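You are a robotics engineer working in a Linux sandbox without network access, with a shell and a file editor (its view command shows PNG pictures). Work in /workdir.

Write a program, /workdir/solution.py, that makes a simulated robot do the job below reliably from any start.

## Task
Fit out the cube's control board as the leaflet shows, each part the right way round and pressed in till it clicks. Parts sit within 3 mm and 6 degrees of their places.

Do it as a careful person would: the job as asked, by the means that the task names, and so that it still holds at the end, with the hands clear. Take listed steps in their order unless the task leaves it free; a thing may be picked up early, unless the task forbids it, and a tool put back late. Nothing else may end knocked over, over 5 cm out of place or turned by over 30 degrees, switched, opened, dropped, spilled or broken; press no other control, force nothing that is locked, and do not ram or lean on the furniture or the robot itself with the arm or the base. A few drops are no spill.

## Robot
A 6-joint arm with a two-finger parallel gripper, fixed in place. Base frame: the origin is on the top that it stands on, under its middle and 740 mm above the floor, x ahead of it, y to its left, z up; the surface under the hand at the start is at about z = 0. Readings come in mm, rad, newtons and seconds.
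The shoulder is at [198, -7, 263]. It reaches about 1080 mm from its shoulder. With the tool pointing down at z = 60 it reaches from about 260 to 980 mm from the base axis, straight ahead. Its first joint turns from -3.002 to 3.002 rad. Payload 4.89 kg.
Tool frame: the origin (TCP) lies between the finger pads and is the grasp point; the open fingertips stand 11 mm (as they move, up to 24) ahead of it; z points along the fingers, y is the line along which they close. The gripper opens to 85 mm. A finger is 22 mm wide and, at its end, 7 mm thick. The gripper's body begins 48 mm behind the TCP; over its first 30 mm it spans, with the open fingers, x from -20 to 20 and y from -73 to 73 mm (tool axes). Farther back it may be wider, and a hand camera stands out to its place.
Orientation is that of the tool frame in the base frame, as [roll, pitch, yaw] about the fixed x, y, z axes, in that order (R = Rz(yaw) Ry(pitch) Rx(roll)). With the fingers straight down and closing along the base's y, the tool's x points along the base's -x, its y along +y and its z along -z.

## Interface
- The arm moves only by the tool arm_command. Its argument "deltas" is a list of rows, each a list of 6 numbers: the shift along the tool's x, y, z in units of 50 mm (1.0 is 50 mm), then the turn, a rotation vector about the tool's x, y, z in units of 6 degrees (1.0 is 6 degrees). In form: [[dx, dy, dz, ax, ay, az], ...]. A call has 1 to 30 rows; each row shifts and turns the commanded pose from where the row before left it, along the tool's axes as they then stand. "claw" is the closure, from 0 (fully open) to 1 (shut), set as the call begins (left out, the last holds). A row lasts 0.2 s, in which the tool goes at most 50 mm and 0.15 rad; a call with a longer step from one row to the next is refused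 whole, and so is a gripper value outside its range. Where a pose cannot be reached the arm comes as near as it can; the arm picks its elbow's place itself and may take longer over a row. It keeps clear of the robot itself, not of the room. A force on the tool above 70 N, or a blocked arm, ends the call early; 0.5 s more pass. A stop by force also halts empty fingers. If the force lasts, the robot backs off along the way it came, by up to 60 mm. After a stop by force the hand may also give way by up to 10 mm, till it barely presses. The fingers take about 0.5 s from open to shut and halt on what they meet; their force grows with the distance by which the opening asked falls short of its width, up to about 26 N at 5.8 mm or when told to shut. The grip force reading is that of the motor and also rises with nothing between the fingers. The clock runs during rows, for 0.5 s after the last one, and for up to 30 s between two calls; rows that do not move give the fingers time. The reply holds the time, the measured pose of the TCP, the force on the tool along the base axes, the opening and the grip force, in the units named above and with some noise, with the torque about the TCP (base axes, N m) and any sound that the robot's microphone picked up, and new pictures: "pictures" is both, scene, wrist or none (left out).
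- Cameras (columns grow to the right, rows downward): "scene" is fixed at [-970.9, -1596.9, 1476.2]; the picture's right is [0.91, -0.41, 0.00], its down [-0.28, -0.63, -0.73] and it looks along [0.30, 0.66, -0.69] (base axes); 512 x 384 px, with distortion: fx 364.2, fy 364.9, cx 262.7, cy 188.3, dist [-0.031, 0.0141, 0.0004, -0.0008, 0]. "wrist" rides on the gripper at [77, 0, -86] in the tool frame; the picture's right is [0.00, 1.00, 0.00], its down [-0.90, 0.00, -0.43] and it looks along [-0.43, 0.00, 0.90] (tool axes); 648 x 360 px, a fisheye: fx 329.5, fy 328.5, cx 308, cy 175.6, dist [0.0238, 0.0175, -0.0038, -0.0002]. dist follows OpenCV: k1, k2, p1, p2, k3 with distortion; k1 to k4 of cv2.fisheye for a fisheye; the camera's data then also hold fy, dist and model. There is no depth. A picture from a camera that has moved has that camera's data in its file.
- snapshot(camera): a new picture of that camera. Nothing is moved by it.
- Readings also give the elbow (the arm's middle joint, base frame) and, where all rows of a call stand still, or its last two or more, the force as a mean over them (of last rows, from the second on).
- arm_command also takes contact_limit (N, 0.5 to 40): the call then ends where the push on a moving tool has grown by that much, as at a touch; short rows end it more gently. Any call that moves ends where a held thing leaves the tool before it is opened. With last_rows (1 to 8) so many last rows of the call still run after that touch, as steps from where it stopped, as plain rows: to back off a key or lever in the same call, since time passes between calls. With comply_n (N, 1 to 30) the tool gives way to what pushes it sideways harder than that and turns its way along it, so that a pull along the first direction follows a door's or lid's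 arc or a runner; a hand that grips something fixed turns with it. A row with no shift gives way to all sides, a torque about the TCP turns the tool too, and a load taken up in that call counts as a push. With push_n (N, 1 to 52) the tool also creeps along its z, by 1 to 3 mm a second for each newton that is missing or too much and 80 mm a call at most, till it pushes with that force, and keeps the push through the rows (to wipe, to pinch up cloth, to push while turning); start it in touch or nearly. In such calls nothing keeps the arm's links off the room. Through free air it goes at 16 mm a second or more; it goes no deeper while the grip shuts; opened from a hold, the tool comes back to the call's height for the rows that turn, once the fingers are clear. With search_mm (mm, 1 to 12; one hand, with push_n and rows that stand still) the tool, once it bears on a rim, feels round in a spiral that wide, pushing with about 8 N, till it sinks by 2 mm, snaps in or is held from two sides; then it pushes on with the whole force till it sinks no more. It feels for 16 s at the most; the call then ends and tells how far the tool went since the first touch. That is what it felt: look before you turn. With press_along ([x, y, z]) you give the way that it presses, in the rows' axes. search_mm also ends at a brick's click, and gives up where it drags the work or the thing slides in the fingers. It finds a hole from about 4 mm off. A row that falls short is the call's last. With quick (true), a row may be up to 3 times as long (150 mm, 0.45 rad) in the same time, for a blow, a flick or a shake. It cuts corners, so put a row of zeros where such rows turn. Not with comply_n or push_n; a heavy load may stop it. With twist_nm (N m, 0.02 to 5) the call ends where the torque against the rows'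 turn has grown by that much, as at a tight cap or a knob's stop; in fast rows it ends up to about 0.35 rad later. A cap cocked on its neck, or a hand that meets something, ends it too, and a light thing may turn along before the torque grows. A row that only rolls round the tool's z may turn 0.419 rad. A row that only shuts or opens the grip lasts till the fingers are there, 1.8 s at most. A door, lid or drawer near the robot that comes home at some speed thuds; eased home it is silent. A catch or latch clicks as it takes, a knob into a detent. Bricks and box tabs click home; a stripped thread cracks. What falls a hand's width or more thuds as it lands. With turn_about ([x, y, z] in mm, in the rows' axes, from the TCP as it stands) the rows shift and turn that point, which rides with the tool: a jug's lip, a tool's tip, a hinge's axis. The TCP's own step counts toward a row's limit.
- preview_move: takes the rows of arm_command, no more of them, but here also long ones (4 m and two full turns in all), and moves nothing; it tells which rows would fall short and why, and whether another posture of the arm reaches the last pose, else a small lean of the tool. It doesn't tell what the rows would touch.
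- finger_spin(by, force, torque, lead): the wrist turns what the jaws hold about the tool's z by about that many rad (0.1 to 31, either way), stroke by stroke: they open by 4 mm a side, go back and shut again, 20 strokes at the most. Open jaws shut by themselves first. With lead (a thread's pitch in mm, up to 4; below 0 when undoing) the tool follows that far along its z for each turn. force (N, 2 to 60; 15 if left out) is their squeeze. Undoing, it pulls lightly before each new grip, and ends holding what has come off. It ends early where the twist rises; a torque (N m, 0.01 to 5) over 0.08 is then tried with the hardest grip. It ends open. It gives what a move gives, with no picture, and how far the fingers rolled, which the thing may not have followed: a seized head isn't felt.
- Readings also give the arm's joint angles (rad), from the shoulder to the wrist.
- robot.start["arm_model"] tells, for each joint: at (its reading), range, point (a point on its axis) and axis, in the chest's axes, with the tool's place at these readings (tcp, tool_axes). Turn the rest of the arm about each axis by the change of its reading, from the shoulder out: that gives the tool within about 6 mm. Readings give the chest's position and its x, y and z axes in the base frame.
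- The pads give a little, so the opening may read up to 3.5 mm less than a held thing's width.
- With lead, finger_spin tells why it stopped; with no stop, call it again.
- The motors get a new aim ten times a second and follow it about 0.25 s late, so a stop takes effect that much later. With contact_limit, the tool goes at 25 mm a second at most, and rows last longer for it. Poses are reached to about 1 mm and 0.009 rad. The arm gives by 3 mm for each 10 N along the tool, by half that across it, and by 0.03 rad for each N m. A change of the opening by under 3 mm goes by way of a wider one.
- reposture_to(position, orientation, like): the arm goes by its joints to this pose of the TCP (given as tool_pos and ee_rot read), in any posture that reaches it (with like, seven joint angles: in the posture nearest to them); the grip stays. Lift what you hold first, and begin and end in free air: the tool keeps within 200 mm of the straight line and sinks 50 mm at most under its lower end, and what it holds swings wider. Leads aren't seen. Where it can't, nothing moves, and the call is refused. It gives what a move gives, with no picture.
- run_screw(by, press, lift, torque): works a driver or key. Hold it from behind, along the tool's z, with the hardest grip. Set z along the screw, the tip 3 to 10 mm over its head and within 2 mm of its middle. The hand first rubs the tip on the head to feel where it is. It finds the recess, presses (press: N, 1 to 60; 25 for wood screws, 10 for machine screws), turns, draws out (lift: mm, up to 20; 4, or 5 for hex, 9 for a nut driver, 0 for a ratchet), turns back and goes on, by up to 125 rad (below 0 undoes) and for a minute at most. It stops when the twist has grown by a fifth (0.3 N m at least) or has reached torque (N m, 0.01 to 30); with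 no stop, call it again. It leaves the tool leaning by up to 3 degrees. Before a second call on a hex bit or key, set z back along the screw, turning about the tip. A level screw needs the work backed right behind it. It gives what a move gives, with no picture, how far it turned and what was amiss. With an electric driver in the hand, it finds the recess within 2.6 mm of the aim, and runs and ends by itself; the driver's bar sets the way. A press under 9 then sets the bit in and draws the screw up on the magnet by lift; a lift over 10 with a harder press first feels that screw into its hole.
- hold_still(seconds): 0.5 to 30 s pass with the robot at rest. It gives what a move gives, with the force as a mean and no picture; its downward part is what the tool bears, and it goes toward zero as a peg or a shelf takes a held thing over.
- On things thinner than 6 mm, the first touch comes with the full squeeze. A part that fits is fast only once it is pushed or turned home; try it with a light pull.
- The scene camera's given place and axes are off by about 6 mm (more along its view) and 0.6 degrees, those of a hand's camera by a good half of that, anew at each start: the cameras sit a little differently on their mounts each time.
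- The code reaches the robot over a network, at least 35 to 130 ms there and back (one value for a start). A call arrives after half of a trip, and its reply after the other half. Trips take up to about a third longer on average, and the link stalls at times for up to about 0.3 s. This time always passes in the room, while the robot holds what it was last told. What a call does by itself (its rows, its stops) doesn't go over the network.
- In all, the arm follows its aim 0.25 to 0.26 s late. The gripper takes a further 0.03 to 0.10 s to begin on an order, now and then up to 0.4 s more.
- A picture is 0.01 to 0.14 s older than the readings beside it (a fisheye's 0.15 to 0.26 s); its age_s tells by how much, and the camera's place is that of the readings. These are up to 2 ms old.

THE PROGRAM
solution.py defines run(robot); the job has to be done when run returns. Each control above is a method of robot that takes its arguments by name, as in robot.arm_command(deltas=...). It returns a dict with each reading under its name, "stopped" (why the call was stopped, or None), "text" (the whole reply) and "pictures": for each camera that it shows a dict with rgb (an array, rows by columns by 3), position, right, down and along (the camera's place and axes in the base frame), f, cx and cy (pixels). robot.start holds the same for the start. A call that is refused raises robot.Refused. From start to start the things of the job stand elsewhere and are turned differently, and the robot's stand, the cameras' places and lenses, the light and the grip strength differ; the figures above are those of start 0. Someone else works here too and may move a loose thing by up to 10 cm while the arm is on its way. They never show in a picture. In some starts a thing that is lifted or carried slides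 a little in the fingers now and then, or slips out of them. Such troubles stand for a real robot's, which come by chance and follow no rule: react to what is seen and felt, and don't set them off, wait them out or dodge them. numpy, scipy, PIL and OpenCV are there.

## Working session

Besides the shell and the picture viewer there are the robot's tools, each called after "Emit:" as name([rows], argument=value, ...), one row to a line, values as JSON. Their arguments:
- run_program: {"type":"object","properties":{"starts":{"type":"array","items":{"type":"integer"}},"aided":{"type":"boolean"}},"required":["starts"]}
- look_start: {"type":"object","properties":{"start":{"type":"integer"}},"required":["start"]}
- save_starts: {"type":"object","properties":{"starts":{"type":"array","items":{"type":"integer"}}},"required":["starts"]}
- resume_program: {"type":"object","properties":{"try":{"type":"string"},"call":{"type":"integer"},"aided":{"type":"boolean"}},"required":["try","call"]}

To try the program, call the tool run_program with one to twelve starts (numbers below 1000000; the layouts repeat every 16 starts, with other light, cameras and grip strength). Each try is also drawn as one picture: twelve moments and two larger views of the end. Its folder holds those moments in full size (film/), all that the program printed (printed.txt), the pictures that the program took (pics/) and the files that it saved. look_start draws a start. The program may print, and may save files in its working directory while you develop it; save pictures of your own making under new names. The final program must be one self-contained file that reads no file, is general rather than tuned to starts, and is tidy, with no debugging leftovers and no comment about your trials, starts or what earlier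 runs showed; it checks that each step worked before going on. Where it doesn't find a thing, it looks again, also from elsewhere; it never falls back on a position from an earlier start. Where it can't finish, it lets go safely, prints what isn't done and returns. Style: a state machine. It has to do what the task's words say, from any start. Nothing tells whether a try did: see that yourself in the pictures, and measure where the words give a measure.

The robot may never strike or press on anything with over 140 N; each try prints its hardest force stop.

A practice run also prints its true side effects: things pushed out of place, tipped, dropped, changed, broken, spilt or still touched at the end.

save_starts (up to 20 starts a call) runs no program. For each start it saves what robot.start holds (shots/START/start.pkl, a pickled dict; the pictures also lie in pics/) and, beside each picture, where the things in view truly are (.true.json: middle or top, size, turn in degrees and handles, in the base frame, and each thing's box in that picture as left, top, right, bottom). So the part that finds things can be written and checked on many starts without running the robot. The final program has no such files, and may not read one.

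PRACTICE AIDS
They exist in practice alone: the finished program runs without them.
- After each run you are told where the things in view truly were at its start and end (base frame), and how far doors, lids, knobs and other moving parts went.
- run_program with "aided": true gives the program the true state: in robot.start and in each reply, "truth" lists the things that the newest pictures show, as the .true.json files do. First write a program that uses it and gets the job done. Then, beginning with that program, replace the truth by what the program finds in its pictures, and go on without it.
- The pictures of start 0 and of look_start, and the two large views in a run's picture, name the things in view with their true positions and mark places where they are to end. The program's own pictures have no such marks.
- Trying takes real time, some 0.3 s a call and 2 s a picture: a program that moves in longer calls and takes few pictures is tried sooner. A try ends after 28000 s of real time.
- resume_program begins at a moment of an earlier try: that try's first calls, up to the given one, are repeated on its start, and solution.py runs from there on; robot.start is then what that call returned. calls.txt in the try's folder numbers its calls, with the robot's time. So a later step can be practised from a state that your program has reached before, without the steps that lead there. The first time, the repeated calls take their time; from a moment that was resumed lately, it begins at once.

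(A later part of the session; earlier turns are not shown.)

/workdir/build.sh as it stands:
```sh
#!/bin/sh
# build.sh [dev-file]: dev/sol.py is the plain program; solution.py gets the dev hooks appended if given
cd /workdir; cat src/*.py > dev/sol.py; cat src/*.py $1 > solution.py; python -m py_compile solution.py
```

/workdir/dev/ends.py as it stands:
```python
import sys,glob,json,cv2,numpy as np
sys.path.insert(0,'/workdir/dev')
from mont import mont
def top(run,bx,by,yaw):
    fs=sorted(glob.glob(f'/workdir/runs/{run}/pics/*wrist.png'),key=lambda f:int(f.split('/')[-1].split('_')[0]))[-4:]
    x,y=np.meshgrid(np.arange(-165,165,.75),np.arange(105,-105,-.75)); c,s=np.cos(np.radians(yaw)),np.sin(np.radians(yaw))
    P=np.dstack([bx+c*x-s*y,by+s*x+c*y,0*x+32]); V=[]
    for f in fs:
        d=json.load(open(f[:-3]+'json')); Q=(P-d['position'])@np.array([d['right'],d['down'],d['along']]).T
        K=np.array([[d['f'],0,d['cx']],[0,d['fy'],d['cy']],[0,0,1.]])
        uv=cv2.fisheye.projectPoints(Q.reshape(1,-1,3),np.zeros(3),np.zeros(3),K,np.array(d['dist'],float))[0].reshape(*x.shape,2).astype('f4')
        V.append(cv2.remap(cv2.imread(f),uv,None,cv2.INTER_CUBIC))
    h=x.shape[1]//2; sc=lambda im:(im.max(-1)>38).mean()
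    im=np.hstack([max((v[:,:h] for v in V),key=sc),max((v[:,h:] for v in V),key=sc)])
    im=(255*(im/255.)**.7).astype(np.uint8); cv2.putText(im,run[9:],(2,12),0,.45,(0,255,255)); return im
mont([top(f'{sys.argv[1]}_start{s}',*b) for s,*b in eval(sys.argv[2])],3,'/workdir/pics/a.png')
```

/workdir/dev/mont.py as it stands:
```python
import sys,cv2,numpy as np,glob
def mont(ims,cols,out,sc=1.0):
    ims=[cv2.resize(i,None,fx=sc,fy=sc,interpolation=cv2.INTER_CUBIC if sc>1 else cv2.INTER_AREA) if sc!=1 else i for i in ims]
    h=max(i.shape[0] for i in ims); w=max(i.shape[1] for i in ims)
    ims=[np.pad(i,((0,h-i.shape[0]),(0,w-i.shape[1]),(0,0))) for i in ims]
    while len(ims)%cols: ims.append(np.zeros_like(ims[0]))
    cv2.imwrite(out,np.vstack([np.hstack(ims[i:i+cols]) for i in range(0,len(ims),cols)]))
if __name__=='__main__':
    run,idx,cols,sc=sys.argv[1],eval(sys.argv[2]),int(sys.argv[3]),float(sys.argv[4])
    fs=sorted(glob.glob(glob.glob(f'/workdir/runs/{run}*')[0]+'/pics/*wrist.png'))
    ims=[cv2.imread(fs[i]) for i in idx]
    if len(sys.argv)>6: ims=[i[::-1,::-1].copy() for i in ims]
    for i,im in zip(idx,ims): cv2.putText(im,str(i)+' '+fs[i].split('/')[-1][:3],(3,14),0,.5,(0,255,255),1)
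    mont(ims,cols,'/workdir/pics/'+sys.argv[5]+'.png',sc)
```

```bash
cd /workdir; grep -E "locate_part|^plan|SETBACK|PRINT|snap|L[1-3]0|nudge" runs/059_start4012/dev.txt | cut -c1-110 | head -30
```

```text
    11 554.1 8 L20 [514.1, -39.8, 60.8] [0.3, 0.8, 3.8] w 0.2  stopped in row 8:  
    12 556.8 11 L30 [513.3, -39.3, 59.9] [1.9, -1.6, 32.0] w 0.2    
SETBACK press the fuse does not click home
PRINT press: the fuse does not click home
   locate_part ([518.5, -25.0, 18.7], -47.9, 'tilt', 86, 'q', 0.58, 1)
   locate_part ([518.5, -25.1, 18.7], -48.6, 'tilt', 86, 'q', 0.61, 2)
   locate_part ([518.4, -25.2, 18.7], -48.6, 'tilt', 86, 'q', 0.64, 3)
plan direct 9.2 flip 1 lean 40.0 46.0 w 18.4 h 0.0 open 32.4 25.4 way 3 3
   locate_part ([518.5, -25.2, 18.7], -48.8, 'tilt', 86, 'q', 0.66, 4)
SETBACK release the fuse does not stand in its socket
PRINT release: the fuse does not stand in its socket
   locate_part ([513.2, -30.6, 18.7], -42.9, 'tilt', 86, 'q', 0.22, 1)
   locate_part ([512.9, -38.2, 30.8], -46.0, 'tilt', 3, 'q', 0.66, 2)
   locate_part ([512.9, -38.4, 30.9], -45.9, 'tilt', 3, 'q', 0.63, 3)
    35 652.2 9 L12 [513.6, -38.8, 61.1] [-0.6, -0.6, 1.1] w 0.1  stopped in row 9: snap 
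PRINT The fuse is in.
PRINT Not fitted: fuse, green block, green block, green block, relay, orange block, knob, knob, knob
```

```bash
cd /workdir; ./build.sh; rm -rf dev/src_ctx11b; cp -r src dev/src_ctx11b; grep -c "dev hooks" solution.py; diff dev/src_ctx11 src -r | grep -c '^>'; tail -3 solution.py
```

```text
0
7

def run(robot):
    Job(robot).run()
```

Emit:
run_program(starts=[5011,5020,5021,5023,5008,5009,5016,5010,5013,5017,5019,5022])

```text
start 5011: the program ran to its end; ended at 2308 s after 625 calls; force stops 0; side effects: none; picture: runs/060_start5011/film.png
truly, at the start (base frame, mm): control board middle [270.0, -250.0, 19.0], turned 180.0 degrees; black processor module middle [563.0, -466.0, 7.0], turned 168.0 degrees; green regulator module middle [553.0, -273.0, 11.0], turned 45.0 degrees; purple gyro module middle [216.0, -94.0, 7.0], turned 91.0 degrees; blue radio module middle [667.0, -137.0, 7.0], turned 61.0 degrees; white display module middle [685.0, -348.0, 8.0], turned 139.0 degrees; red driver module middle [518.0, -390.0, 13.0], turned -122.0 degrees; red driver module middle [364.0, -72.0, 13.0], turned -111.0 degrees; red driver module middle [508.0, -143.0, 13.0], turned -172.0 degrees; yellow fuse middle [248.0, -45.0, 2.0], turned -24.0 degrees; yellow fuse middle [307.0, -88.0, 2.0], turned -154.0 degrees; green terminal block middle [328.0, -373.0, 12.0], turned -104.0 degrees; green terminal block middle [176.0, -29.0, 7.0], turned -141.0 degrees; teal relay middle [201.0, -376.0, 13.0], turned 107.0 degrees
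truly, at the end (base frame, mm): control board middle [300.0, -248.0, 19.0], turned 180.0 degrees; black processor module middle [228.0, -234.0, 24.0], turned 180.0 degrees; green regulator module middle [278.0, -260.0, 28.0], turned 180.0 degrees; purple gyro module middle [278.0, -194.0, 23.0], turned 180.0 degrees; blue radio module middle [179.0, -294.0, 24.0], turned 180.0 degrees; white display module middle [181.0, -199.0, 24.0], turned 179.0 degrees; red driver module middle [376.0, -241.0, 29.0], turned 180.0 degrees; red driver module middle [330.0, -240.0, 29.0], turned 179.0 degrees; red driver module middle [422.0, -241.0, 29.0], turned 179.0 degrees; yellow fuse middle [422.0, -285.0, 27.0], turned -2.0 degrees; yellow fuse middle [376.0, -285.0, 27.0], turned 179.0 degrees; yellow fuse middle [330.0, -284.0, 27.0], turned 0.0 degrees; green terminal block middle [421.0, -316.0, 29.0], turned -180.0 degrees; green terminal block middle [329.0, -315.0, 29.0], turned 180.0 degrees; green terminal block middle [375.0, -316.0, 29.0], turned 179.0 degrees; orange terminal block middle [277.0, -315.0, 29.0], turned 180.0 degrees
The processor is in.
The gyro is in.
The regulator is in.
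release: the display does not stand in its socket
The display is in.
carry: stopped in row 16: the held thing left the tool; the commanded pose is now the measured one
The radio is in.
carry: stopped in row 10: the held thing left the tool; the commanded pose is now the measured one
The driver is in.
The driver is in.
The driver is in.
carry: stopped in row 16: the held thing left the tool; the commanded pose is now the measured one
pick: the fingers did not close on the part
The fuse is in.
The fuse is in.
The fuse is in.
The green block is in.
The green block is in.
The green block is in.
carry: stopped in row 14: the held thing left the tool; the commanded pose is now the measured one
set_down: stopped in row 3: the held thing left the tool; the commanded pose is now the measured one
carry: stopped in row 13: the held thing left the tool; the commanded pose is now the measured one
The relay is in.
set_down: stopped in row 24: the held thing left the tool; the commanded pose is now the measured one
The orange block is in.
The knob is in.
The knob is in.
The knob is in.
The board is fitted out.

start 5020: the program ran to its end; ended at 1129 s after 365 calls; force stops 0; side effects: none; picture: runs/060_start5020/film.png
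truly, at the start (base frame, mm): control board middle [540.0, -118.0, 19.0], turned -46.0 degrees; black processor module middle [323.0, 51.0, 7.0], turned 147.0 degrees; green regulator module middle [287.0, -100.0, 11.0], turned -101.0 degrees; purple gyro module middle [363.0, 123.0, 7.0], turned 105.0 degrees; blue radio module middle [445.0, 118.0, 7.0], turned 22.0 degrees; white display module middle [459.0, -284.0, 8.0], turned -42.0 degrees; red driver module middle [536.0, 272.0, 13.0], turned -89.0 degrees; red driver module middle [442.0, 246.0, 13.0], turned 15.0 degrees; red driver module middle [331.0, 168.0, 13.0], turned -11.0 degrees; yellow fuse middle [873.0, -343.0, 2.0], turned -92.0 degrees; yellow fuse middle [903.0, -311.0, 2.0], turned -22.0 degrees; yellow fuse middle [413.0, -231.0, 2.0], turned -151.0 degrees; green terminal block middle [555.0, -357.0, 12.0], turned 138.0 degrees; green terminal block middle [866.0, -181.0, 7.0], turned -126.0 degrees; green terminal block middle [750.0, -222.0, 7.0], turned 74.0 degrees; orange terminal block middle [527.0, -401.0, 7.0], turned -2.0 degrees
truly, at the end (base frame, mm): control board middle [539.0, -118.0, 19.0], turned -46.0 degrees; black processor module middle [579.0, -180.0, 24.0], turned -46.0 degrees; green regulator module middle [563.0, -126.0, 28.0], turned -46.0 degrees; purple gyro module middle [515.0, -172.0, 23.0], turned -46.0 degrees; blue radio module middle [656.0, -173.0, 24.0], turned -46.0 degrees; white display module middle [587.0, -237.0, 24.0], turned -46.0 degrees; red driver module middle [480.0, -69.0, 29.0], turned -46.0 degrees; red driver module middle [512.0, -102.0, 29.0], turned -46.0 degrees; yellow fuse middle [544.0, -72.0, 27.0], turned 134.0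 degrees; yellow fuse middle [512.0, -39.0, 27.0], turned -46.0 degrees; green terminal block middle [566.0, -50.0, 29.0], turned -46.0 degrees; green terminal block middle [534.0, -17.0, 29.0], turned -46.0 degrees; green terminal block middle [502.0, 16.0, 29.0], turned -46.0 degrees; orange terminal block middle [602.0, -88.0, 29.0], turned -46.0 degrees; teal relay middle [634.0, -127.0, 29.0], turned -46.0 degrees; grey knob middle [412.0, -71.0, 35.0], turned -81.0 degrees
The processor is in.
The gyro is in.
The regulator is in.
The display is in.
The radio is in.
The driver is in.
The driver is in.
The driver is in.
The fuse is in.
The fuse is in.
pick: the fingers did not close on the part
look: the fuse is not where it was seen
The fuse is in.
The green block is in.
set_down: stopped in row 19: the held thing left the tool; the commanded pose is now the measured one
The green block is in.
The green block is in.
carry: stopped in row 11: the held thing left the tool; the commanded pose is now the measured one
The relay is in.
The orange block is in.
The knob is in.
The knob is in.
The knob is in.
The board is fitted out.

start 5021: the program ran to its end; ended at 1180 s after 380 calls; force stops 0; side effects: none; picture: runs/060_start5021/film.png
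truly, at the start (base frame, mm): control board middle [521.0, -94.0, 19.0], turned -48.0 degrees; black processor module middle [476.0, 213.0, 7.0], turned -159.0 degrees; green regulator module middle [432.0, -243.0, 11.0], turned 171.0 degrees; purple gyro module middle [548.0, 178.0, 7.0], turned -84.0 degrees; blue radio module middle [379.0, 149.0, 7.0], turned 156.0 degrees; white display module middle [415.0, 269.0, 8.0], turned -49.0 degrees; red driver module middle [369.0, -198.0, 13.0], turned 136.0 degrees; red driver module middle [520.0, 284.0, 13.0], turned 63.0 degrees; red driver module middle [271.0, 200.0, 13.0], turned -171.0 degrees; yellow fuse middle [838.0, -257.0, 2.0], turned -128.0 degrees; yellow fuse middle [523.0, -292.0, 2.0], turned 40.0 degrees; yellow fuse middle [664.0, -219.0, 2.0], turned -68.0 degrees; green terminal block middle [619.0, -298.0, 12.0], turned -4.0 degrees; green terminal block middle [609.0, -385.0, 7.0], turned 19.0 degrees; green terminal block middle [972.0, -200.0, 7.0], turned 87.0 degrees; orange terminal block middle [890.0, -221.0, 7.0], turned -41.0 degrees
truly, at the end (base frame, mm): control board middle [520.0, -93.0, 19.0], turned -48.0 degrees; black processor module middle [558.0, -156.0, 25.0], turned -47.0 degrees; green regulator module middle [544.0, -101.0, 28.0], turned -48.0 degrees; purple gyro module middle [495.0, -146.0, 23.0], turned -47.0 degrees; blue radio module middle [636.0, -152.0, 24.0], turned -48.0 degrees; white display module middle [565.0, -214.0, 24.0], turned -48.0 degrees; red driver module middle [494.0, -77.0, 29.0], turned -48.0 degrees; red driver module middle [463.0, -43.0, 29.0], turned -48.0 degrees; red driver module middle [432.0, -9.0, 29.0], turned -48.0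 degrees; yellow fuse middle [527.0, -47.0, 27.0], turned 132.0 degrees; green terminal block middle [519.0, 8.0, 29.0], turned -47.0 degrees; green terminal block middle [550.0, -26.0, 29.0], turned -48.0 degrees; orange terminal block middle [585.0, -65.0, 29.0], turned -48.0 degrees; teal relay middle [615.0, -105.0, 30.0], turned -48.0 degrees; grey knob middle [457.0, -110.0, 35.0], turned -82.0 degrees; grey knob middle [395.0, -42.0, 35.0], turned -55.0 degrees
The processor is in.
The gyro is in.
The regulator is in.
The display is in.
The radio is in.
The driver is in.
The driver is in.
The driver is in.
The fuse is in.
The fuse is in.
The fuse is in.
The green block is in.
The green block is in.
The green block is in.
The relay is in.
The orange block is in.
pick: the fingers did not get down beside the part
The knob is in.
The knob is in.
The knob is in.
The board is fitted out.

start 5023: the program ran to its end; ended at 1515 s after 435 calls; force stops 0; side effects: none; picture: runs/060_start5023/film.png
truly, at the start (base frame, mm): control board middle [250.0, -430.0, 19.0], turned -90.0 degrees; black processor module middle [84.0, -240.0, 7.0], turned 158.0 degrees; green regulator module middle [175.0, -173.0, 11.0], turned -102.0 degrees; purple gyro module middle [312.0, 13.0, 7.0], turned 61.0 degrees; blue radio module middle [372.0, -218.0, 7.0], turned 15.0 degrees; white display module middle [318.0, -111.0, 8.0], turned -94.0 degrees; red driver module middle [460.0, -144.0, 13.0], turned 48.0 degrees; red driver module middle [374.0, -340.0, 13.0], turned 16.0 degrees; red driver module middle [447.0, -74.0, 13.0], turned -16.0 degrees; green terminal block middle [363.0, -659.0, 12.0], turned -147.0 degrees; teal relay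 middle [383.0, -594.0, 13.0], turned 88.0 degrees; grey knob middle [374.0, -503.0, 8.0], turned 13.0 degrees; leaflet middle [509.0, -424.0, 133.0], turned -91.0 degrees
truly, at the end (base frame, mm): control board middle [250.0, -430.0, 19.0], turned -90.0 degrees; black processor module middle [236.0, -502.0, 24.0], turned -90.0 degrees; green regulator module middle [262.0, -452.0, 28.0], turned -90.0 degrees; purple gyro module middle [196.0, -452.0, 23.0], turned -90.0 degrees; blue radio module middle [296.0, -551.0, 24.0], turned -91.0 degrees; white display module middle [202.0, -549.0, 24.0], turned -90.0 degrees; red driver module middle [242.0, -354.0, 29.0], turned -90.0 degrees; red driver module middle [242.0, -400.0, 29.0], turned -90.0 degrees; red driver module middle [241.0, -308.0, 29.0], turned -90.0 degrees; yellow fuse middle [285.0, -400.0, 27.0], turned 90.0 degrees; green terminal block middle [317.0, -353.0, 29.0], turned -90.0 degrees; green terminal block middle [317.0, -399.0, 29.0], turned -88.0 degrees; orange terminal block middle [317.0, -451.0, 29.0], turned -90.0 degrees; teal relay middle [312.0, -502.0, 30.0], turned -90.0 degrees; grey knob middle [192.0, -400.0, 35.0], turned 130.0 degrees; grey knob middle [191.0, -308.0, 35.0], turned -90.0 degrees
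The processor is in.
The gyro is in.
The regulator is in.
The display is in.
The radio is in.
The driver is in.
The driver is in.
The driver is in.
The fuse is in.
The fuse is in.
The fuse is in.
look: the green block is not where it was seen
The green block is in.
The green block is in.
The green block is in.
The relay is in.
The orange block is in.
The knob is in.
The knob is in.
The knob is in.
The board is fitted out.

start 5008: the program ran to its end; ended at 1083 s after 345 calls; force stops 0; side effects: none; picture: runs/060_start5008/film.png
truly, at the start (base frame, mm): control board middle [300.0, -480.0, 19.0], turned -90.0 degrees; black processor module middle [224.0, -192.0, 7.0], turned 36.0 degrees; green regulator module middle [34.0, -428.0, 11.0], turned 64.0 degrees; purple gyro module middle [378.0, -272.0, 7.0], turned 97.0 degrees; blue radio module middle [328.0, -128.0, 7.0], turned -108.0 degrees; white display module middle [426.0, -91.0, 8.0], turned 124.0 degrees; red driver module middle [392.0, -195.0, 13.0], turned -21.0 degrees; red driver module middle [147.0, -234.0, 13.0], turned -48.0 degrees; red driver module middle [284.0, -265.0, 13.0], turned -58.0 degrees; yellow fuse middle [376.0, -700.0, 2.0], turned 127.0 degrees; yellow fuse middle [197.0, -713.0, 12.0], turned 106.0 degrees; green terminal block middle [80.0, -764.0, 12.0], turned 114.0 degrees; green terminal block middle [159.0, -713.0, 12.0], turned 11.0 degrees; green terminal block middle [444.0, -923.0, 7.0], turned -48.0 degrees; orange terminal block middle [184.0, -451.0, 7.0], turned 129.0 degrees; teal relay middle [162.0, -586.0, 13.0], turned -108.0 degrees
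truly, at the end (base frame, mm): control board middle [300.0, -480.0, 19.0], turned -90.0 degrees; black processor module middle [286.0, -552.0, 24.0], turned -90.0 degrees; green regulator module middle [312.0, -502.0, 28.0], turned -90.0 degrees; purple gyro module middle [246.0, -502.0, 23.0], turned -90.0 degrees; blue radio module middle [346.0, -601.0, 24.0], turned -90.0 degrees; white display module middle [252.0, -599.0, 24.0], turned -90.0 degrees; red driver module middle [291.0, -404.0, 29.0], turned -90.0 degrees; red driver module middle [292.0, -450.0, 29.0], turned -90.0 degrees; red driver module middle [291.0, -358.0, 29.0], turned -90.0 degrees; yellow fuse middle [335.0, -450.0, 27.0], turned -90.0 degrees; green terminal block middle [366.0, -404.0, 29.0], turned -90.0 degrees; green terminal block middle [367.0, -450.0, 29.0], turned -89.0 degrees; orange terminal block middle [367.0, -502.0, 29.0], turned -90.0 degrees; teal relay middle [362.0, -552.0, 29.0], turned -89.0 degrees; grey knob middle [241.0, -404.0, 35.0], turned -34.0 degrees; grey knob middle [242.0, -450.0, 35.0], turned -99.0 degrees
The processor is in.
The gyro is in.
The regulator is in.
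The display is in.
The radio is in.
The driver is in.
The driver is in.
The driver is in.
The fuse is in.
release: the fuse does not stand in its socket
The fuse is in.
The fuse is in.
The green block is in.
The green block is in.
The green block is in.
The relay is in.
The orange block is in.
The knob is in.
The knob is in.
The knob is in.
The board is fitted out.

start 5009: the program ran to its end; ended at 1169 s after 358 calls; force stops 0; side effects: none; picture: runs/060_start5009/film.png
truly, at the start (base frame, mm): control board middle [300.0, 420.0, 19.0], turned -90.0 degrees; black processor module middle [372.0, 769.0, 7.0], turned -88.0 degrees; green regulator module middle [253.0, 832.0, 11.0], turned -173.0 degrees; purple gyro module middle [565.0, 687.0, 7.0], turned 106.0 degrees; blue radio module middle [350.0, 857.0, 7.0], turned 6.0 degrees; white display module middle [513.0, 742.0, 8.0], turned 102.0 degrees; red driver module middle [309.0, 617.0, 13.0], turned 3.0 degrees; red driver module middle [393.0, 638.0, 13.0], turned -12.0 degrees; red driver module middle [306.0, 705.0, 13.0], turned 76.0 degrees; yellow fuse middle [118.0, 488.0, 2.0], turned 24.0 degrees; yellow fuse middle [159.0, 351.0, 2.0], turned 55.0 degrees; yellow fuse middle [252.0, 156.0, 16.0], turned 114.0 degrees; green terminal block middle [103.0, 280.0, 12.0], turned 156.0 degrees; teal relay middle [425.0, 14.0, 13.0], turned 44.0 degrees; grey knob middle [517.0, 173.0, 8.0], turned 122.0 degrees; grey knob middle [103.0, 404.0, 8.0], turned -146.0 degrees
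truly, at the end (base frame, mm): control board middle [325.0, 403.0, 19.0], turned -90.0 degrees; black processor module middle [311.0, 331.0, 24.0], turned -90.0 degrees; green regulator module middle [337.0, 381.0, 28.0], turned -90.0 degrees; purple gyro module middle [271.0, 382.0, 23.0], turned -90.0 degrees; blue radio module middle [371.0, 282.0, 24.0], turned -90.0 degrees; white display module middle [277.0, 285.0, 24.0], turned -90.0 degrees; red driver module middle [317.0, 433.0, 29.0], turned -90.0 degrees; red driver module middle [317.0, 479.0, 29.0], turned -89.0 degrees; red driver module middle [317.0, 525.0, 29.0], turned -90.0 degrees; green terminal block middle [392.0, 433.0, 29.0], turned -90.0 degrees; green terminal block middle [392.0, 479.0, 29.0], turned -90.0 degrees; green terminal block middle [392.0, 525.0, 29.0], turned -90.0 degrees; orange terminal block middle [392.0, 381.0, 29.0], turned -90.0 degrees; teal relay middle [387.0, 331.0, 30.0], turned -90.0 degrees; grey knob middle [267.0, 480.0, 35.0], turned 49.0 degrees; grey knob middle [267.0, 434.0, 35.0], turned 30.0 degrees
The processor is in.
The gyro is in.
The regulator is in.
The display is in.
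The radio is in.
The driver is in.
The driver is in.
The driver is in.
The fuse is in.
The fuse is in.
The fuse is in.
The green block is in.
The green block is in.
The green block is in.
The relay is in.
The orange block is in.
The knob is in.
The knob is in.
The knob is in.
The board is fitted out.

start 5016: the program ran to its end; ended at 1176 s after 332 calls; force stops 0; side effects: none; picture: runs/060_start5016/film.png
truly, at the start (base frame, mm): control board middle [398.0, -177.0, 19.0], turned 107.0 degrees; black processor module middle [796.0, -95.0, 7.0], turned -96.0 degrees; green regulator module middle [648.0, -277.0, 11.0], turned -119.0 degrees; purple gyro module middle [615.0, -370.0, 7.0], turned 142.0 degrees; blue radio module middle [688.0, -532.0, 7.0], turned 129.0 degrees; white display module middle [721.0, -334.0, 8.0], turned 28.0 degrees; red driver module middle [689.0, -415.0, 13.0], turned -89.0 degrees; red driver module middle [559.0, -391.0, 13.0], turned -75.0 degrees; red driver module middle [796.0, -358.0, 13.0], turned -65.0 degrees; yellow fuse middle [195.0, -81.0, 2.0], turned 115.0 degrees; yellow fuse middle [167.0, -530.0, 2.0], turned -140.0 degrees; yellow fuse middle [226.0, -257.0, 2.0], turned -112.0 degrees; green terminal block middle [201.0, -396.0, 12.0], turned -89.0 degrees; green terminal block middle [181.0, -373.0, 7.0], turned -20.0 degrees; green terminal block middle [77.0, -379.0, 7.0], turned 109.0 degrees; orange terminal block middle [101.0, -420.0, 7.0], turned -85.0 degrees
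truly, at the end (base frame, mm): control board middle [397.0, -176.0, 19.0], turned 107.0 degrees; black processor module middle [389.0, -103.0, 24.0], turned 107.0 degrees; green regulator module middle [379.0, -159.0, 28.0], turned 107.0 degrees; purple gyro module middle [442.0, -139.0, 23.0], turned 107.0 degrees; blue radio module middle [318.0, -74.0, 24.0], turned 107.0 degrees; white display module middle [408.0, -49.0, 24.0], turned 107.0 degrees; red driver module middle [427.0, -246.0, 29.0], turned 107.0 degrees; red driver module middle [441.0, -290.0, 29.0], turned 108.0 degrees; red driver module middle [414.0, -202.0, 29.0], turned 107.0 degrees; yellow fuse middle [385.0, -260.0, 27.0], turned 106.0 degrees; yellow fuse middle [372.0, -215.0, 27.0], turned 109.0 degrees; yellow fuse middle [399.0, -303.0, 27.0], turned 107.0 degrees; green terminal block middle [356.0, -269.0, 29.0], turned 107.0 degrees; green terminal block middle [369.0, -313.0, 29.0], turned 107.0 degrees; green terminal block middle [342.0, -225.0, 29.0], turned 108.0 degrees; orange terminal block middle [327.0, -175.0, 29.0], turned 109.0 degrees
The processor is in.
The gyro is in.
The regulator is in.
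The display is in.
The radio is in.
The driver is in.
The driver is in.
The driver is in.
The fuse is in.
The fuse is in.
The fuse is in.
The green block is in.
The green block is in.
The green block is in.
The relay is in.
The orange block is in.
The knob is in.
The knob is in.
The knob is in.
The board is fitted out.

start 5010: the program ran to its end; ended at 1094 s after 355 calls; force stops 0; side effects: none; picture: runs/060_start5010/film.png
truly, at the start (base frame, mm): control board middle [540.0, -262.0, 19.0], turned 45.0 degrees; black processor module middle [548.0, 51.0, 7.0], turned 76.0 degrees; green regulator module middle [328.0, 44.0, 11.0], turned -119.0 degrees; purple gyro module middle [432.0, 216.0, 7.0], turned -24.0 degrees; blue radio module middle [474.0, 297.0, 7.0], turned -21.0 degrees; white display module middle [247.0, -5.0, 8.0], turned -54.0 degrees; red driver module middle [410.0, 4.0, 13.0], turned 177.0 degrees; red driver module middle [331.0, -102.0, 13.0], turned -2.0 degrees; red driver module middle [392.0, -129.0, 13.0], turned 153.0 degrees; yellow fuse middle [911.0, -220.0, 2.0], turned -29.0 degrees; yellow fuse middle [634.0, -403.0, 2.0], turned -23.0 degrees; yellow fuse middle [596.0, -518.0, 2.0], turned -20.0 degrees; green terminal block middle [883.0, -251.0, 12.0], turned 97.0 degrees; green terminal block middle [888.0, -386.0, 7.0], turned -158.0 degrees; green terminal block middle [731.0, -215.0, 7.0], turned -77.0 degrees; orange terminal block middle [619.0, 16.0, 7.0], turned -162.0 degrees
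truly, at the end (base frame, mm): control board middle [540.0, -261.0, 19.0], turned 45.0 degrees; black processor module middle [601.0, -221.0, 24.0], turned 44.0 degrees; green regulator module middle [547.0, -237.0, 28.0], turned 45.0 degrees; purple gyro module middle [593.0, -284.0, 23.0], turned 45.0 degrees; blue radio module middle [593.0, -143.0, 24.0], turned 44.0 degrees; white display module middle [658.0, -212.0, 24.0], turned 44.0 degrees; red driver module middle [524.0, -288.0, 29.0], turned 45.0 degrees; red driver module middle [458.0, -353.0, 29.0], turned 44.0 degrees; red driver module middle [491.0, -320.0, 29.0], turned 45.0 degrees; yellow fuse middle [493.0, -257.0, 27.0], turned 46.0 degrees; yellow fuse middle [460.0, -289.0, 27.0], turned 42.0 degrees; green terminal block middle [471.0, -235.0, 29.0], turned 44.0 degrees; green terminal block middle [438.0, -267.0, 29.0], turned 44.0 degrees; orange terminal block middle [508.0, -198.0, 29.0], turned 44.0 degrees; teal relay middle [547.0, -167.0, 29.0], turned 44.0 degrees; grey knob middle [526.0, -356.0, 35.0], turned 49.0 degrees
The processor is in.
The gyro is in.
The regulator is in.
The display is in.
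The radio is in.
The driver is in.
The driver is in.
The driver is in.
The fuse is in.
The fuse is in.
release: the fuse does not stand in its socket
The fuse is in.
The green block is in.
The green block is in.
The green block is in.
The relay is in.
The orange block is in.
The knob is in.
look: the knob is not where it was seen
The knob is in.
The knob is in.
The board is fitted out.

start 5013: the program ran to its end; ended at 1129 s after 365 calls; force stops 0; side effects: none; picture: runs/060_start5013/film.png
truly, at the start (base frame, mm): control board middle [516.0, -134.0, 19.0], turned -49.0 degrees; black processor module middle [344.0, 39.0, 7.0], turned 3.0 degrees; green regulator module middle [287.0, -27.0, 11.0], turned -171.0 degrees; purple gyro module middle [383.0, 107.0, 7.0], turned -67.0 degrees; blue radio module middle [370.0, 179.0, 7.0], turned -161.0 degrees; white display module middle [459.0, 125.0, 8.0], turned -130.0 degrees; red driver module middle [491.0, 177.0, 13.0], turned 169.0 degrees; red driver module middle [432.0, 313.0, 13.0], turned 4.0 degrees; red driver module middle [410.0, -225.0, 13.0], turned 20.0 degrees; yellow fuse middle [831.0, -389.0, 2.0], turned 12.0 degrees; yellow fuse middle [407.0, -357.0, 2.0], turned -71.0 degrees; yellow fuse middle [897.0, -239.0, 2.0], turned 176.0 degrees; green terminal block middle [846.0, -220.0, 12.0], turned 86.0 degrees; green terminal block middle [929.0, -132.0, 7.0], turned -146.0 degrees; green terminal block middle [537.0, -339.0, 7.0], turned 56.0 degrees; orange terminal block middle [716.0, -227.0, 7.0], turned -30.0 degrees
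truly, at the end (base frame, mm): control board middle [516.0, -134.0, 19.0], turned -48.0 degrees; black processor module middle [553.0, -197.0, 24.0], turned -49.0 degrees; green regulator module middle [539.0, -142.0, 28.0], turned -48.0 degrees; purple gyro module middle [490.0, -186.0, 23.0], turned -48.0 degrees; blue radio module middle [631.0, -194.0, 24.0], turned -48.0 degrees; white display module middle [559.0, -255.0, 24.0], turned -49.0 degrees; red driver module middle [459.0, -82.0, 29.0], turned -49.0 degrees; red driver module middle [429.0, -48.0, 29.0], turned -48.0 degrees; red driver module middle [490.0, -117.0, 29.0], turned -48.0 degrees; yellow fuse middle [523.0, -87.0, 27.0], turned -50.0 degrees; green terminal block middle [546.0, -67.0, 29.0], turned -48.0 degrees; green terminal block middle [515.0, -32.0, 29.0], turned -48.0 degrees; orange terminal block middle [580.0, -106.0, 29.0], turned -48.0 degrees; teal relay middle [610.0, -146.0, 30.0], turned -49.0 degrees; grey knob middle [391.0, -81.0, 35.0], turned -179.0 degrees; grey knob middle [452.0, -150.0, 35.0], turned 79.0 degrees
The processor is in.
The gyro is in.
The regulator is in.
The display is in.
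The radio is in.
The driver is in.
The driver is in.
The driver is in.
The fuse is in.
The fuse is in.
release: the fuse does not stand in its socket
The fuse is in.
The green block is in.
The green block is in.
The green block is in.
The relay is in.
The orange block is in.
The knob is in.
The knob is in.
The knob is in.
The board is fitted out.

start 5017: the program ran to its end; ended at 1412 s after 410 calls; force stops 0; side effects: none; picture: runs/060_start5017/film.png
truly, at the start (base frame, mm): control board middle [478.0, -42.0, 19.0], turned -41.0 degrees; black processor module middle [201.0, -23.0, 7.0], turned -117.0 degrees; green regulator module middle [333.0, -153.0, 11.0], turned -153.0 degrees; purple gyro module middle [307.0, 119.0, 7.0], turned -91.0 degrees; blue radio module middle [303.0, 326.0, 7.0], turned 79.0 degrees; white display module middle [253.0, -92.0, 8.0], turned -33.0 degrees; red driver module middle [176.0, 156.0, 13.0], turned 148.0 degrees; red driver module middle [312.0, 243.0, 13.0], turned 89.0 degrees; red driver module middle [221.0, 237.0, 13.0], turned -48.0 degrees; yellow fuse middle [713.0, -191.0, 2.0], turned 162.0 degrees; yellow fuse middle [842.0, -238.0, 2.0], turned 96.0 degrees; yellow fuse middle [629.0, -223.0, 12.0], turned 148.0 degrees; green terminal block middle [648.0, -134.0, 12.0], turned -164.0 degrees; green terminal block middle [525.0, -340.0, 12.0], turned -53.0 degrees; green terminal block middle [706.0, -105.0, 7.0], turned 39.0 degrees; orange terminal block middle [594.0, -170.0, 7.0], turned -101.0 degrees
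truly, at the end (base frame, mm): control board middle [478.0, -42.0, 19.0], turned -41.0 degrees; black processor module middle [523.0, -100.0, 24.0], turned -41.0 degrees; green regulator module middle [502.0, -48.0, 28.0], turned -42.0 degrees; purple gyro module middle [458.0, -98.0, 23.0], turned -42.0 degrees; blue radio module middle [599.0, -88.0, 24.0], turned -41.0 degrees; white display module middle [535.0, -157.0, 24.0], turned -41.0 degrees; red driver module middle [450.0, -29.0, 29.0], turned -42.0 degrees; red driver module middle [415.0, 2.0, 29.0], turned -41.0 degrees; red driver module middle [381.0, 32.0, 29.0], turned -42.0 degrees; yellow fuse middle [444.0, 35.0, 27.0], turned -42.0 degrees; yellow fuse middle [479.0, 4.0, 27.0], turned 140.0 degrees; green terminal block middle [499.0, 28.0, 29.0], turned -41.0 degrees; green terminal block middle [465.0, 58.0, 29.0], turned -41.0 degrees; green terminal block middle [430.0, 88.0, 29.0], turned -41.0 degrees; orange terminal block middle [538.0, -7.0, 29.0], turned -41.0 degrees; teal relay middle [573.0, -43.0, 29.0], turned -41.0 degrees
The processor is in.
The gyro is in.
The regulator is in.
The display is in.
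The radio is in.
The driver is in.
The driver is in.
The driver is in.
The fuse is in.
The fuse is in.
The fuse is in.
The green block is in.
The green block is in.
The green block is in.
The relay is in.
The orange block is in.
The knob is in.
The knob is in.
The knob is in.
The board is fitted out.

start 5019: the program ran to its end; ended at 983 s after 312 calls; force stops 0; side effects: none; picture: runs/060_start5019/film.png
truly, at the start (base frame, mm): control board middle [499.0, -197.0, 19.0], turned -94.0 degrees; black processor module middle [292.0, -2.0, 7.0], turned -41.0 degrees; green regulator module middle [354.0, -40.0, 11.0], turned -41.0 degrees; purple gyro module middle [302.0, 187.0, 7.0], turned 166.0 degrees; blue radio module middle [278.0, 251.0, 7.0], turned -88.0 degrees; white display module middle [451.0, 102.0, 8.0], turned -102.0 degrees; red driver module middle [386.0, 53.0, 13.0], turned 25.0 degrees; red driver module middle [542.0, 244.0, 13.0], turned -44.0 degrees; red driver module middle [417.0, 159.0, 13.0], turned 64.0 degrees; yellow fuse middle [844.0, -450.0, 2.0], turned -164.0 degrees; green terminal block middle [787.0, -404.0, 12.0], turned -97.0 degrees; green terminal block middle [948.0, -314.0, 7.0], turned -144.0 degrees; green terminal block middle [926.0, -196.0, 7.0], turned 64.0 degrees; orange terminal block middle [596.0, -416.0, 7.0], turned 135.0 degrees; teal relay middle [698.0, -460.0, 13.0], turned -57.0 degrees; grey knob middle [853.0, -210.0, 8.0], turned 128.0 degrees
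truly, at the end (base frame, mm): control board middle [499.0, -197.0, 19.0], turned -93.0 degrees; black processor module middle [481.0, -268.0, 24.0], turned -93.0 degrees; green regulator module middle [510.0, -220.0, 28.0], turned -93.0 degrees; purple gyro module middle [444.0, -216.0, 23.0], turned -94.0 degrees; blue radio module middle [538.0, -321.0, 24.0], turned -93.0 degrees; white display module middle [444.0, -313.0, 24.0], turned -93.0 degrees; red driver module middle [495.0, -121.0, 29.0], turned -93.0 degrees; red driver module middle [493.0, -167.0, 29.0], turned -93.0 degrees; red driver module middle [498.0, -75.0, 29.0], turned -93.0 degrees; yellow fuse middle [542.0, -77.0, 27.0], turned -92.0 degrees; yellow fuse middle [539.0, -123.0, 27.0], turned -94.0 degrees; green terminal block middle [573.0, -79.0, 29.0], turned -94.0 degrees; green terminal block middle [568.0, -171.0, 29.0], turned -92.0 degrees; orange terminal block middle [565.0, -223.0, 29.0], turned -93.0 degrees; teal relay middle [557.0, -273.0, 29.0], turned -93.0 degrees; grey knob middle [443.0, -164.0, 35.0], turned -12.0 degrees
The processor is in.
The gyro is in.
The regulator is in.
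The display is in.
The radio is in.
The driver is in.
The driver is in.
The driver is in.
The fuse is in.
The fuse is in.
The fuse is in.
The green block is in.
The green block is in.
The green block is in.
The relay is in.
The orange block is in.
The knob is in.
The knob is in.
The knob is in.
The board is fitted out.

start 5022: the program ran to its end; ended at 1172 s after 372 calls; force stops 0; side effects: none; picture: runs/060_start5022/film.png
truly, at the start (base frame, mm): control board middle [300.0, -480.0, 19.0], turned -90.0 degrees; black processor module middle [225.0, -194.0, 7.0], turned -100.0 degrees; green regulator module middle [147.0, -504.0, 11.0], turned 7.0 degrees; purple gyro module middle [167.0, -332.0, 7.0], turned 31.0 degrees; blue radio module middle [501.0, -122.0, 7.0], turned -61.0 degrees; white display module middle [260.0, -29.0, 8.0], turned -156.0 degrees; red driver module middle [320.0, -202.0, 13.0], turned -25.0 degrees; red driver module middle [520.0, -178.0, 13.0], turned 76.0 degrees; red driver module middle [394.0, -272.0, 13.0], turned 97.0 degrees; yellow fuse middle [141.0, -413.0, 2.0], turned 149.0 degrees; yellow fuse middle [391.0, -827.0, 2.0], turned 0.0 degrees; green terminal block middle [376.0, -687.0, 12.0], turned 24.0 degrees; green terminal block middle [377.0, -886.0, 7.0], turned -42.0 degrees; green terminal block middle [225.0, -844.0, 7.0], turned 85.0 degrees; orange terminal block middle [466.0, -880.0, 7.0], turned 54.0 degrees; teal relay middle [94.0, -746.0, 13.0], turned 17.0 degrees
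truly, at the end (base frame, mm): control board middle [300.0, -480.0, 19.0], turned -90.0 degrees; black processor module middle [286.0, -552.0, 24.0], turned -90.0 degrees; green regulator module middle [312.0, -502.0, 28.0], turned -91.0 degrees; purple gyro module middle [246.0, -502.0, 23.0], turned -90.0 degrees; blue radio module middle [346.0, -600.0, 24.0], turned -91.0 degrees; white display module middle [252.0, -599.0, 25.0], turned -89.0 degrees; red driver module middle [292.0, -404.0, 29.0], turned -90.0 degrees; red driver module middle [292.0, -450.0, 29.0], turned -90.0 degrees; red driver module middle [291.0, -358.0, 29.0], turned -90.0 degrees; yellow fuse middle [336.0, -450.0, 27.0], turned 90.0 degrees; green terminal block middle [367.0, -403.0, 29.0], turned -90.0 degrees; green terminal block middle [367.0, -449.0, 29.0], turned -90.0 degrees; orange terminal block middle [367.0, -501.0, 29.0], turned -89.0 degrees; teal relay middle [362.0, -551.0, 29.0], turned -89.0 degrees; grey knob middle [242.0, -404.0, 35.0], turned 9.0 degrees; grey knob middle [242.0, -450.0, 35.0], turned 52.0 degrees
The processor is in.
The gyro is in.
The regulator is in.
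The display is in.
The radio is in.
The driver is in.
The driver is in.
The driver is in.
The fuse is in.
release: the fuse does not stand in its socket
The fuse is in.
carry: stopped in row 7: the held thing left the tool; the commanded pose is now the measured one
The fuse is in.
carry: stopped in row 1: the held thing left the tool; the commanded pose is now the measured one
The green block is in.
The green block is in.
The green block is in.
The relay is in.
The orange block is in.
The knob is in.
The knob is in.
The knob is in.
The board is fitted out.
```

```bash
cd /workdir; cmp solution.py runs/060_start5022/solution.py && echo same; python dev/ends.py 060 "[(5011,300,-248,180),(5020,539,-118,-46),(5021,520,-93,-48),(5023,250,-430,-90),(5008,300,-480,-90),(5009,325,403,-90),(5016,397,-176,107),(5010,540,-261,45),(5013,516,-134,-48),(5017,478,-42,-41),(5019,499,-197,-93),(5022,300,-480,-90)]"; grep -c "left the tool" runs/060_*/printed.txt | grep -v ':0'
```

```text
same
runs/060_start5011/printed.txt:7
runs/060_start5020/printed.txt:2
runs/060_start5022/printed.txt:2
```

View /workdir/pics/a.png

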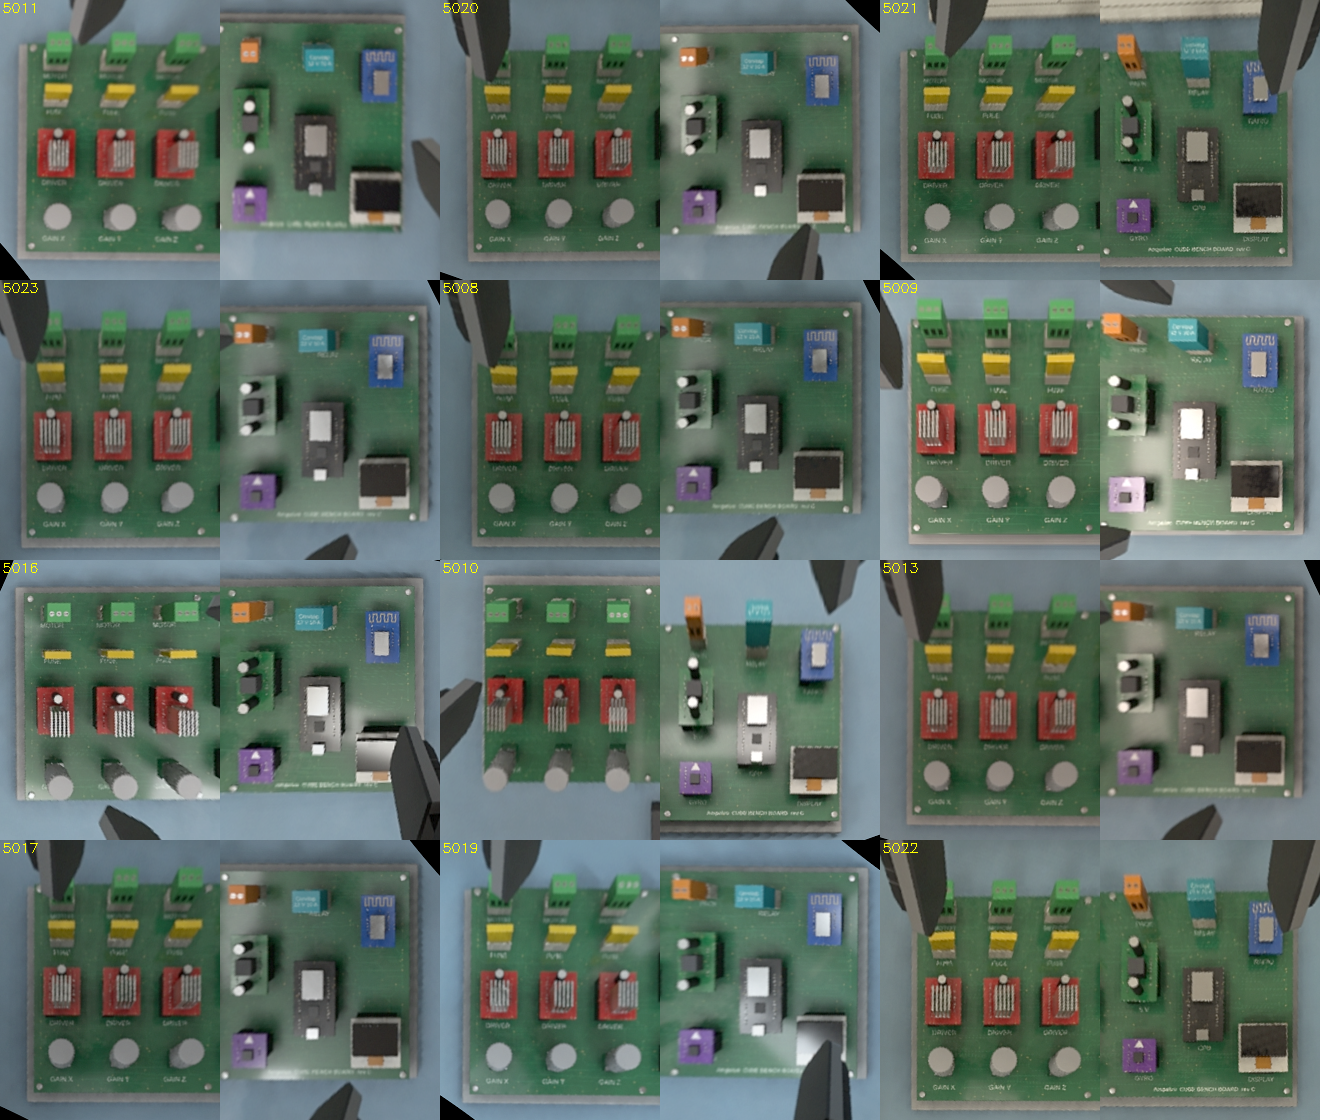

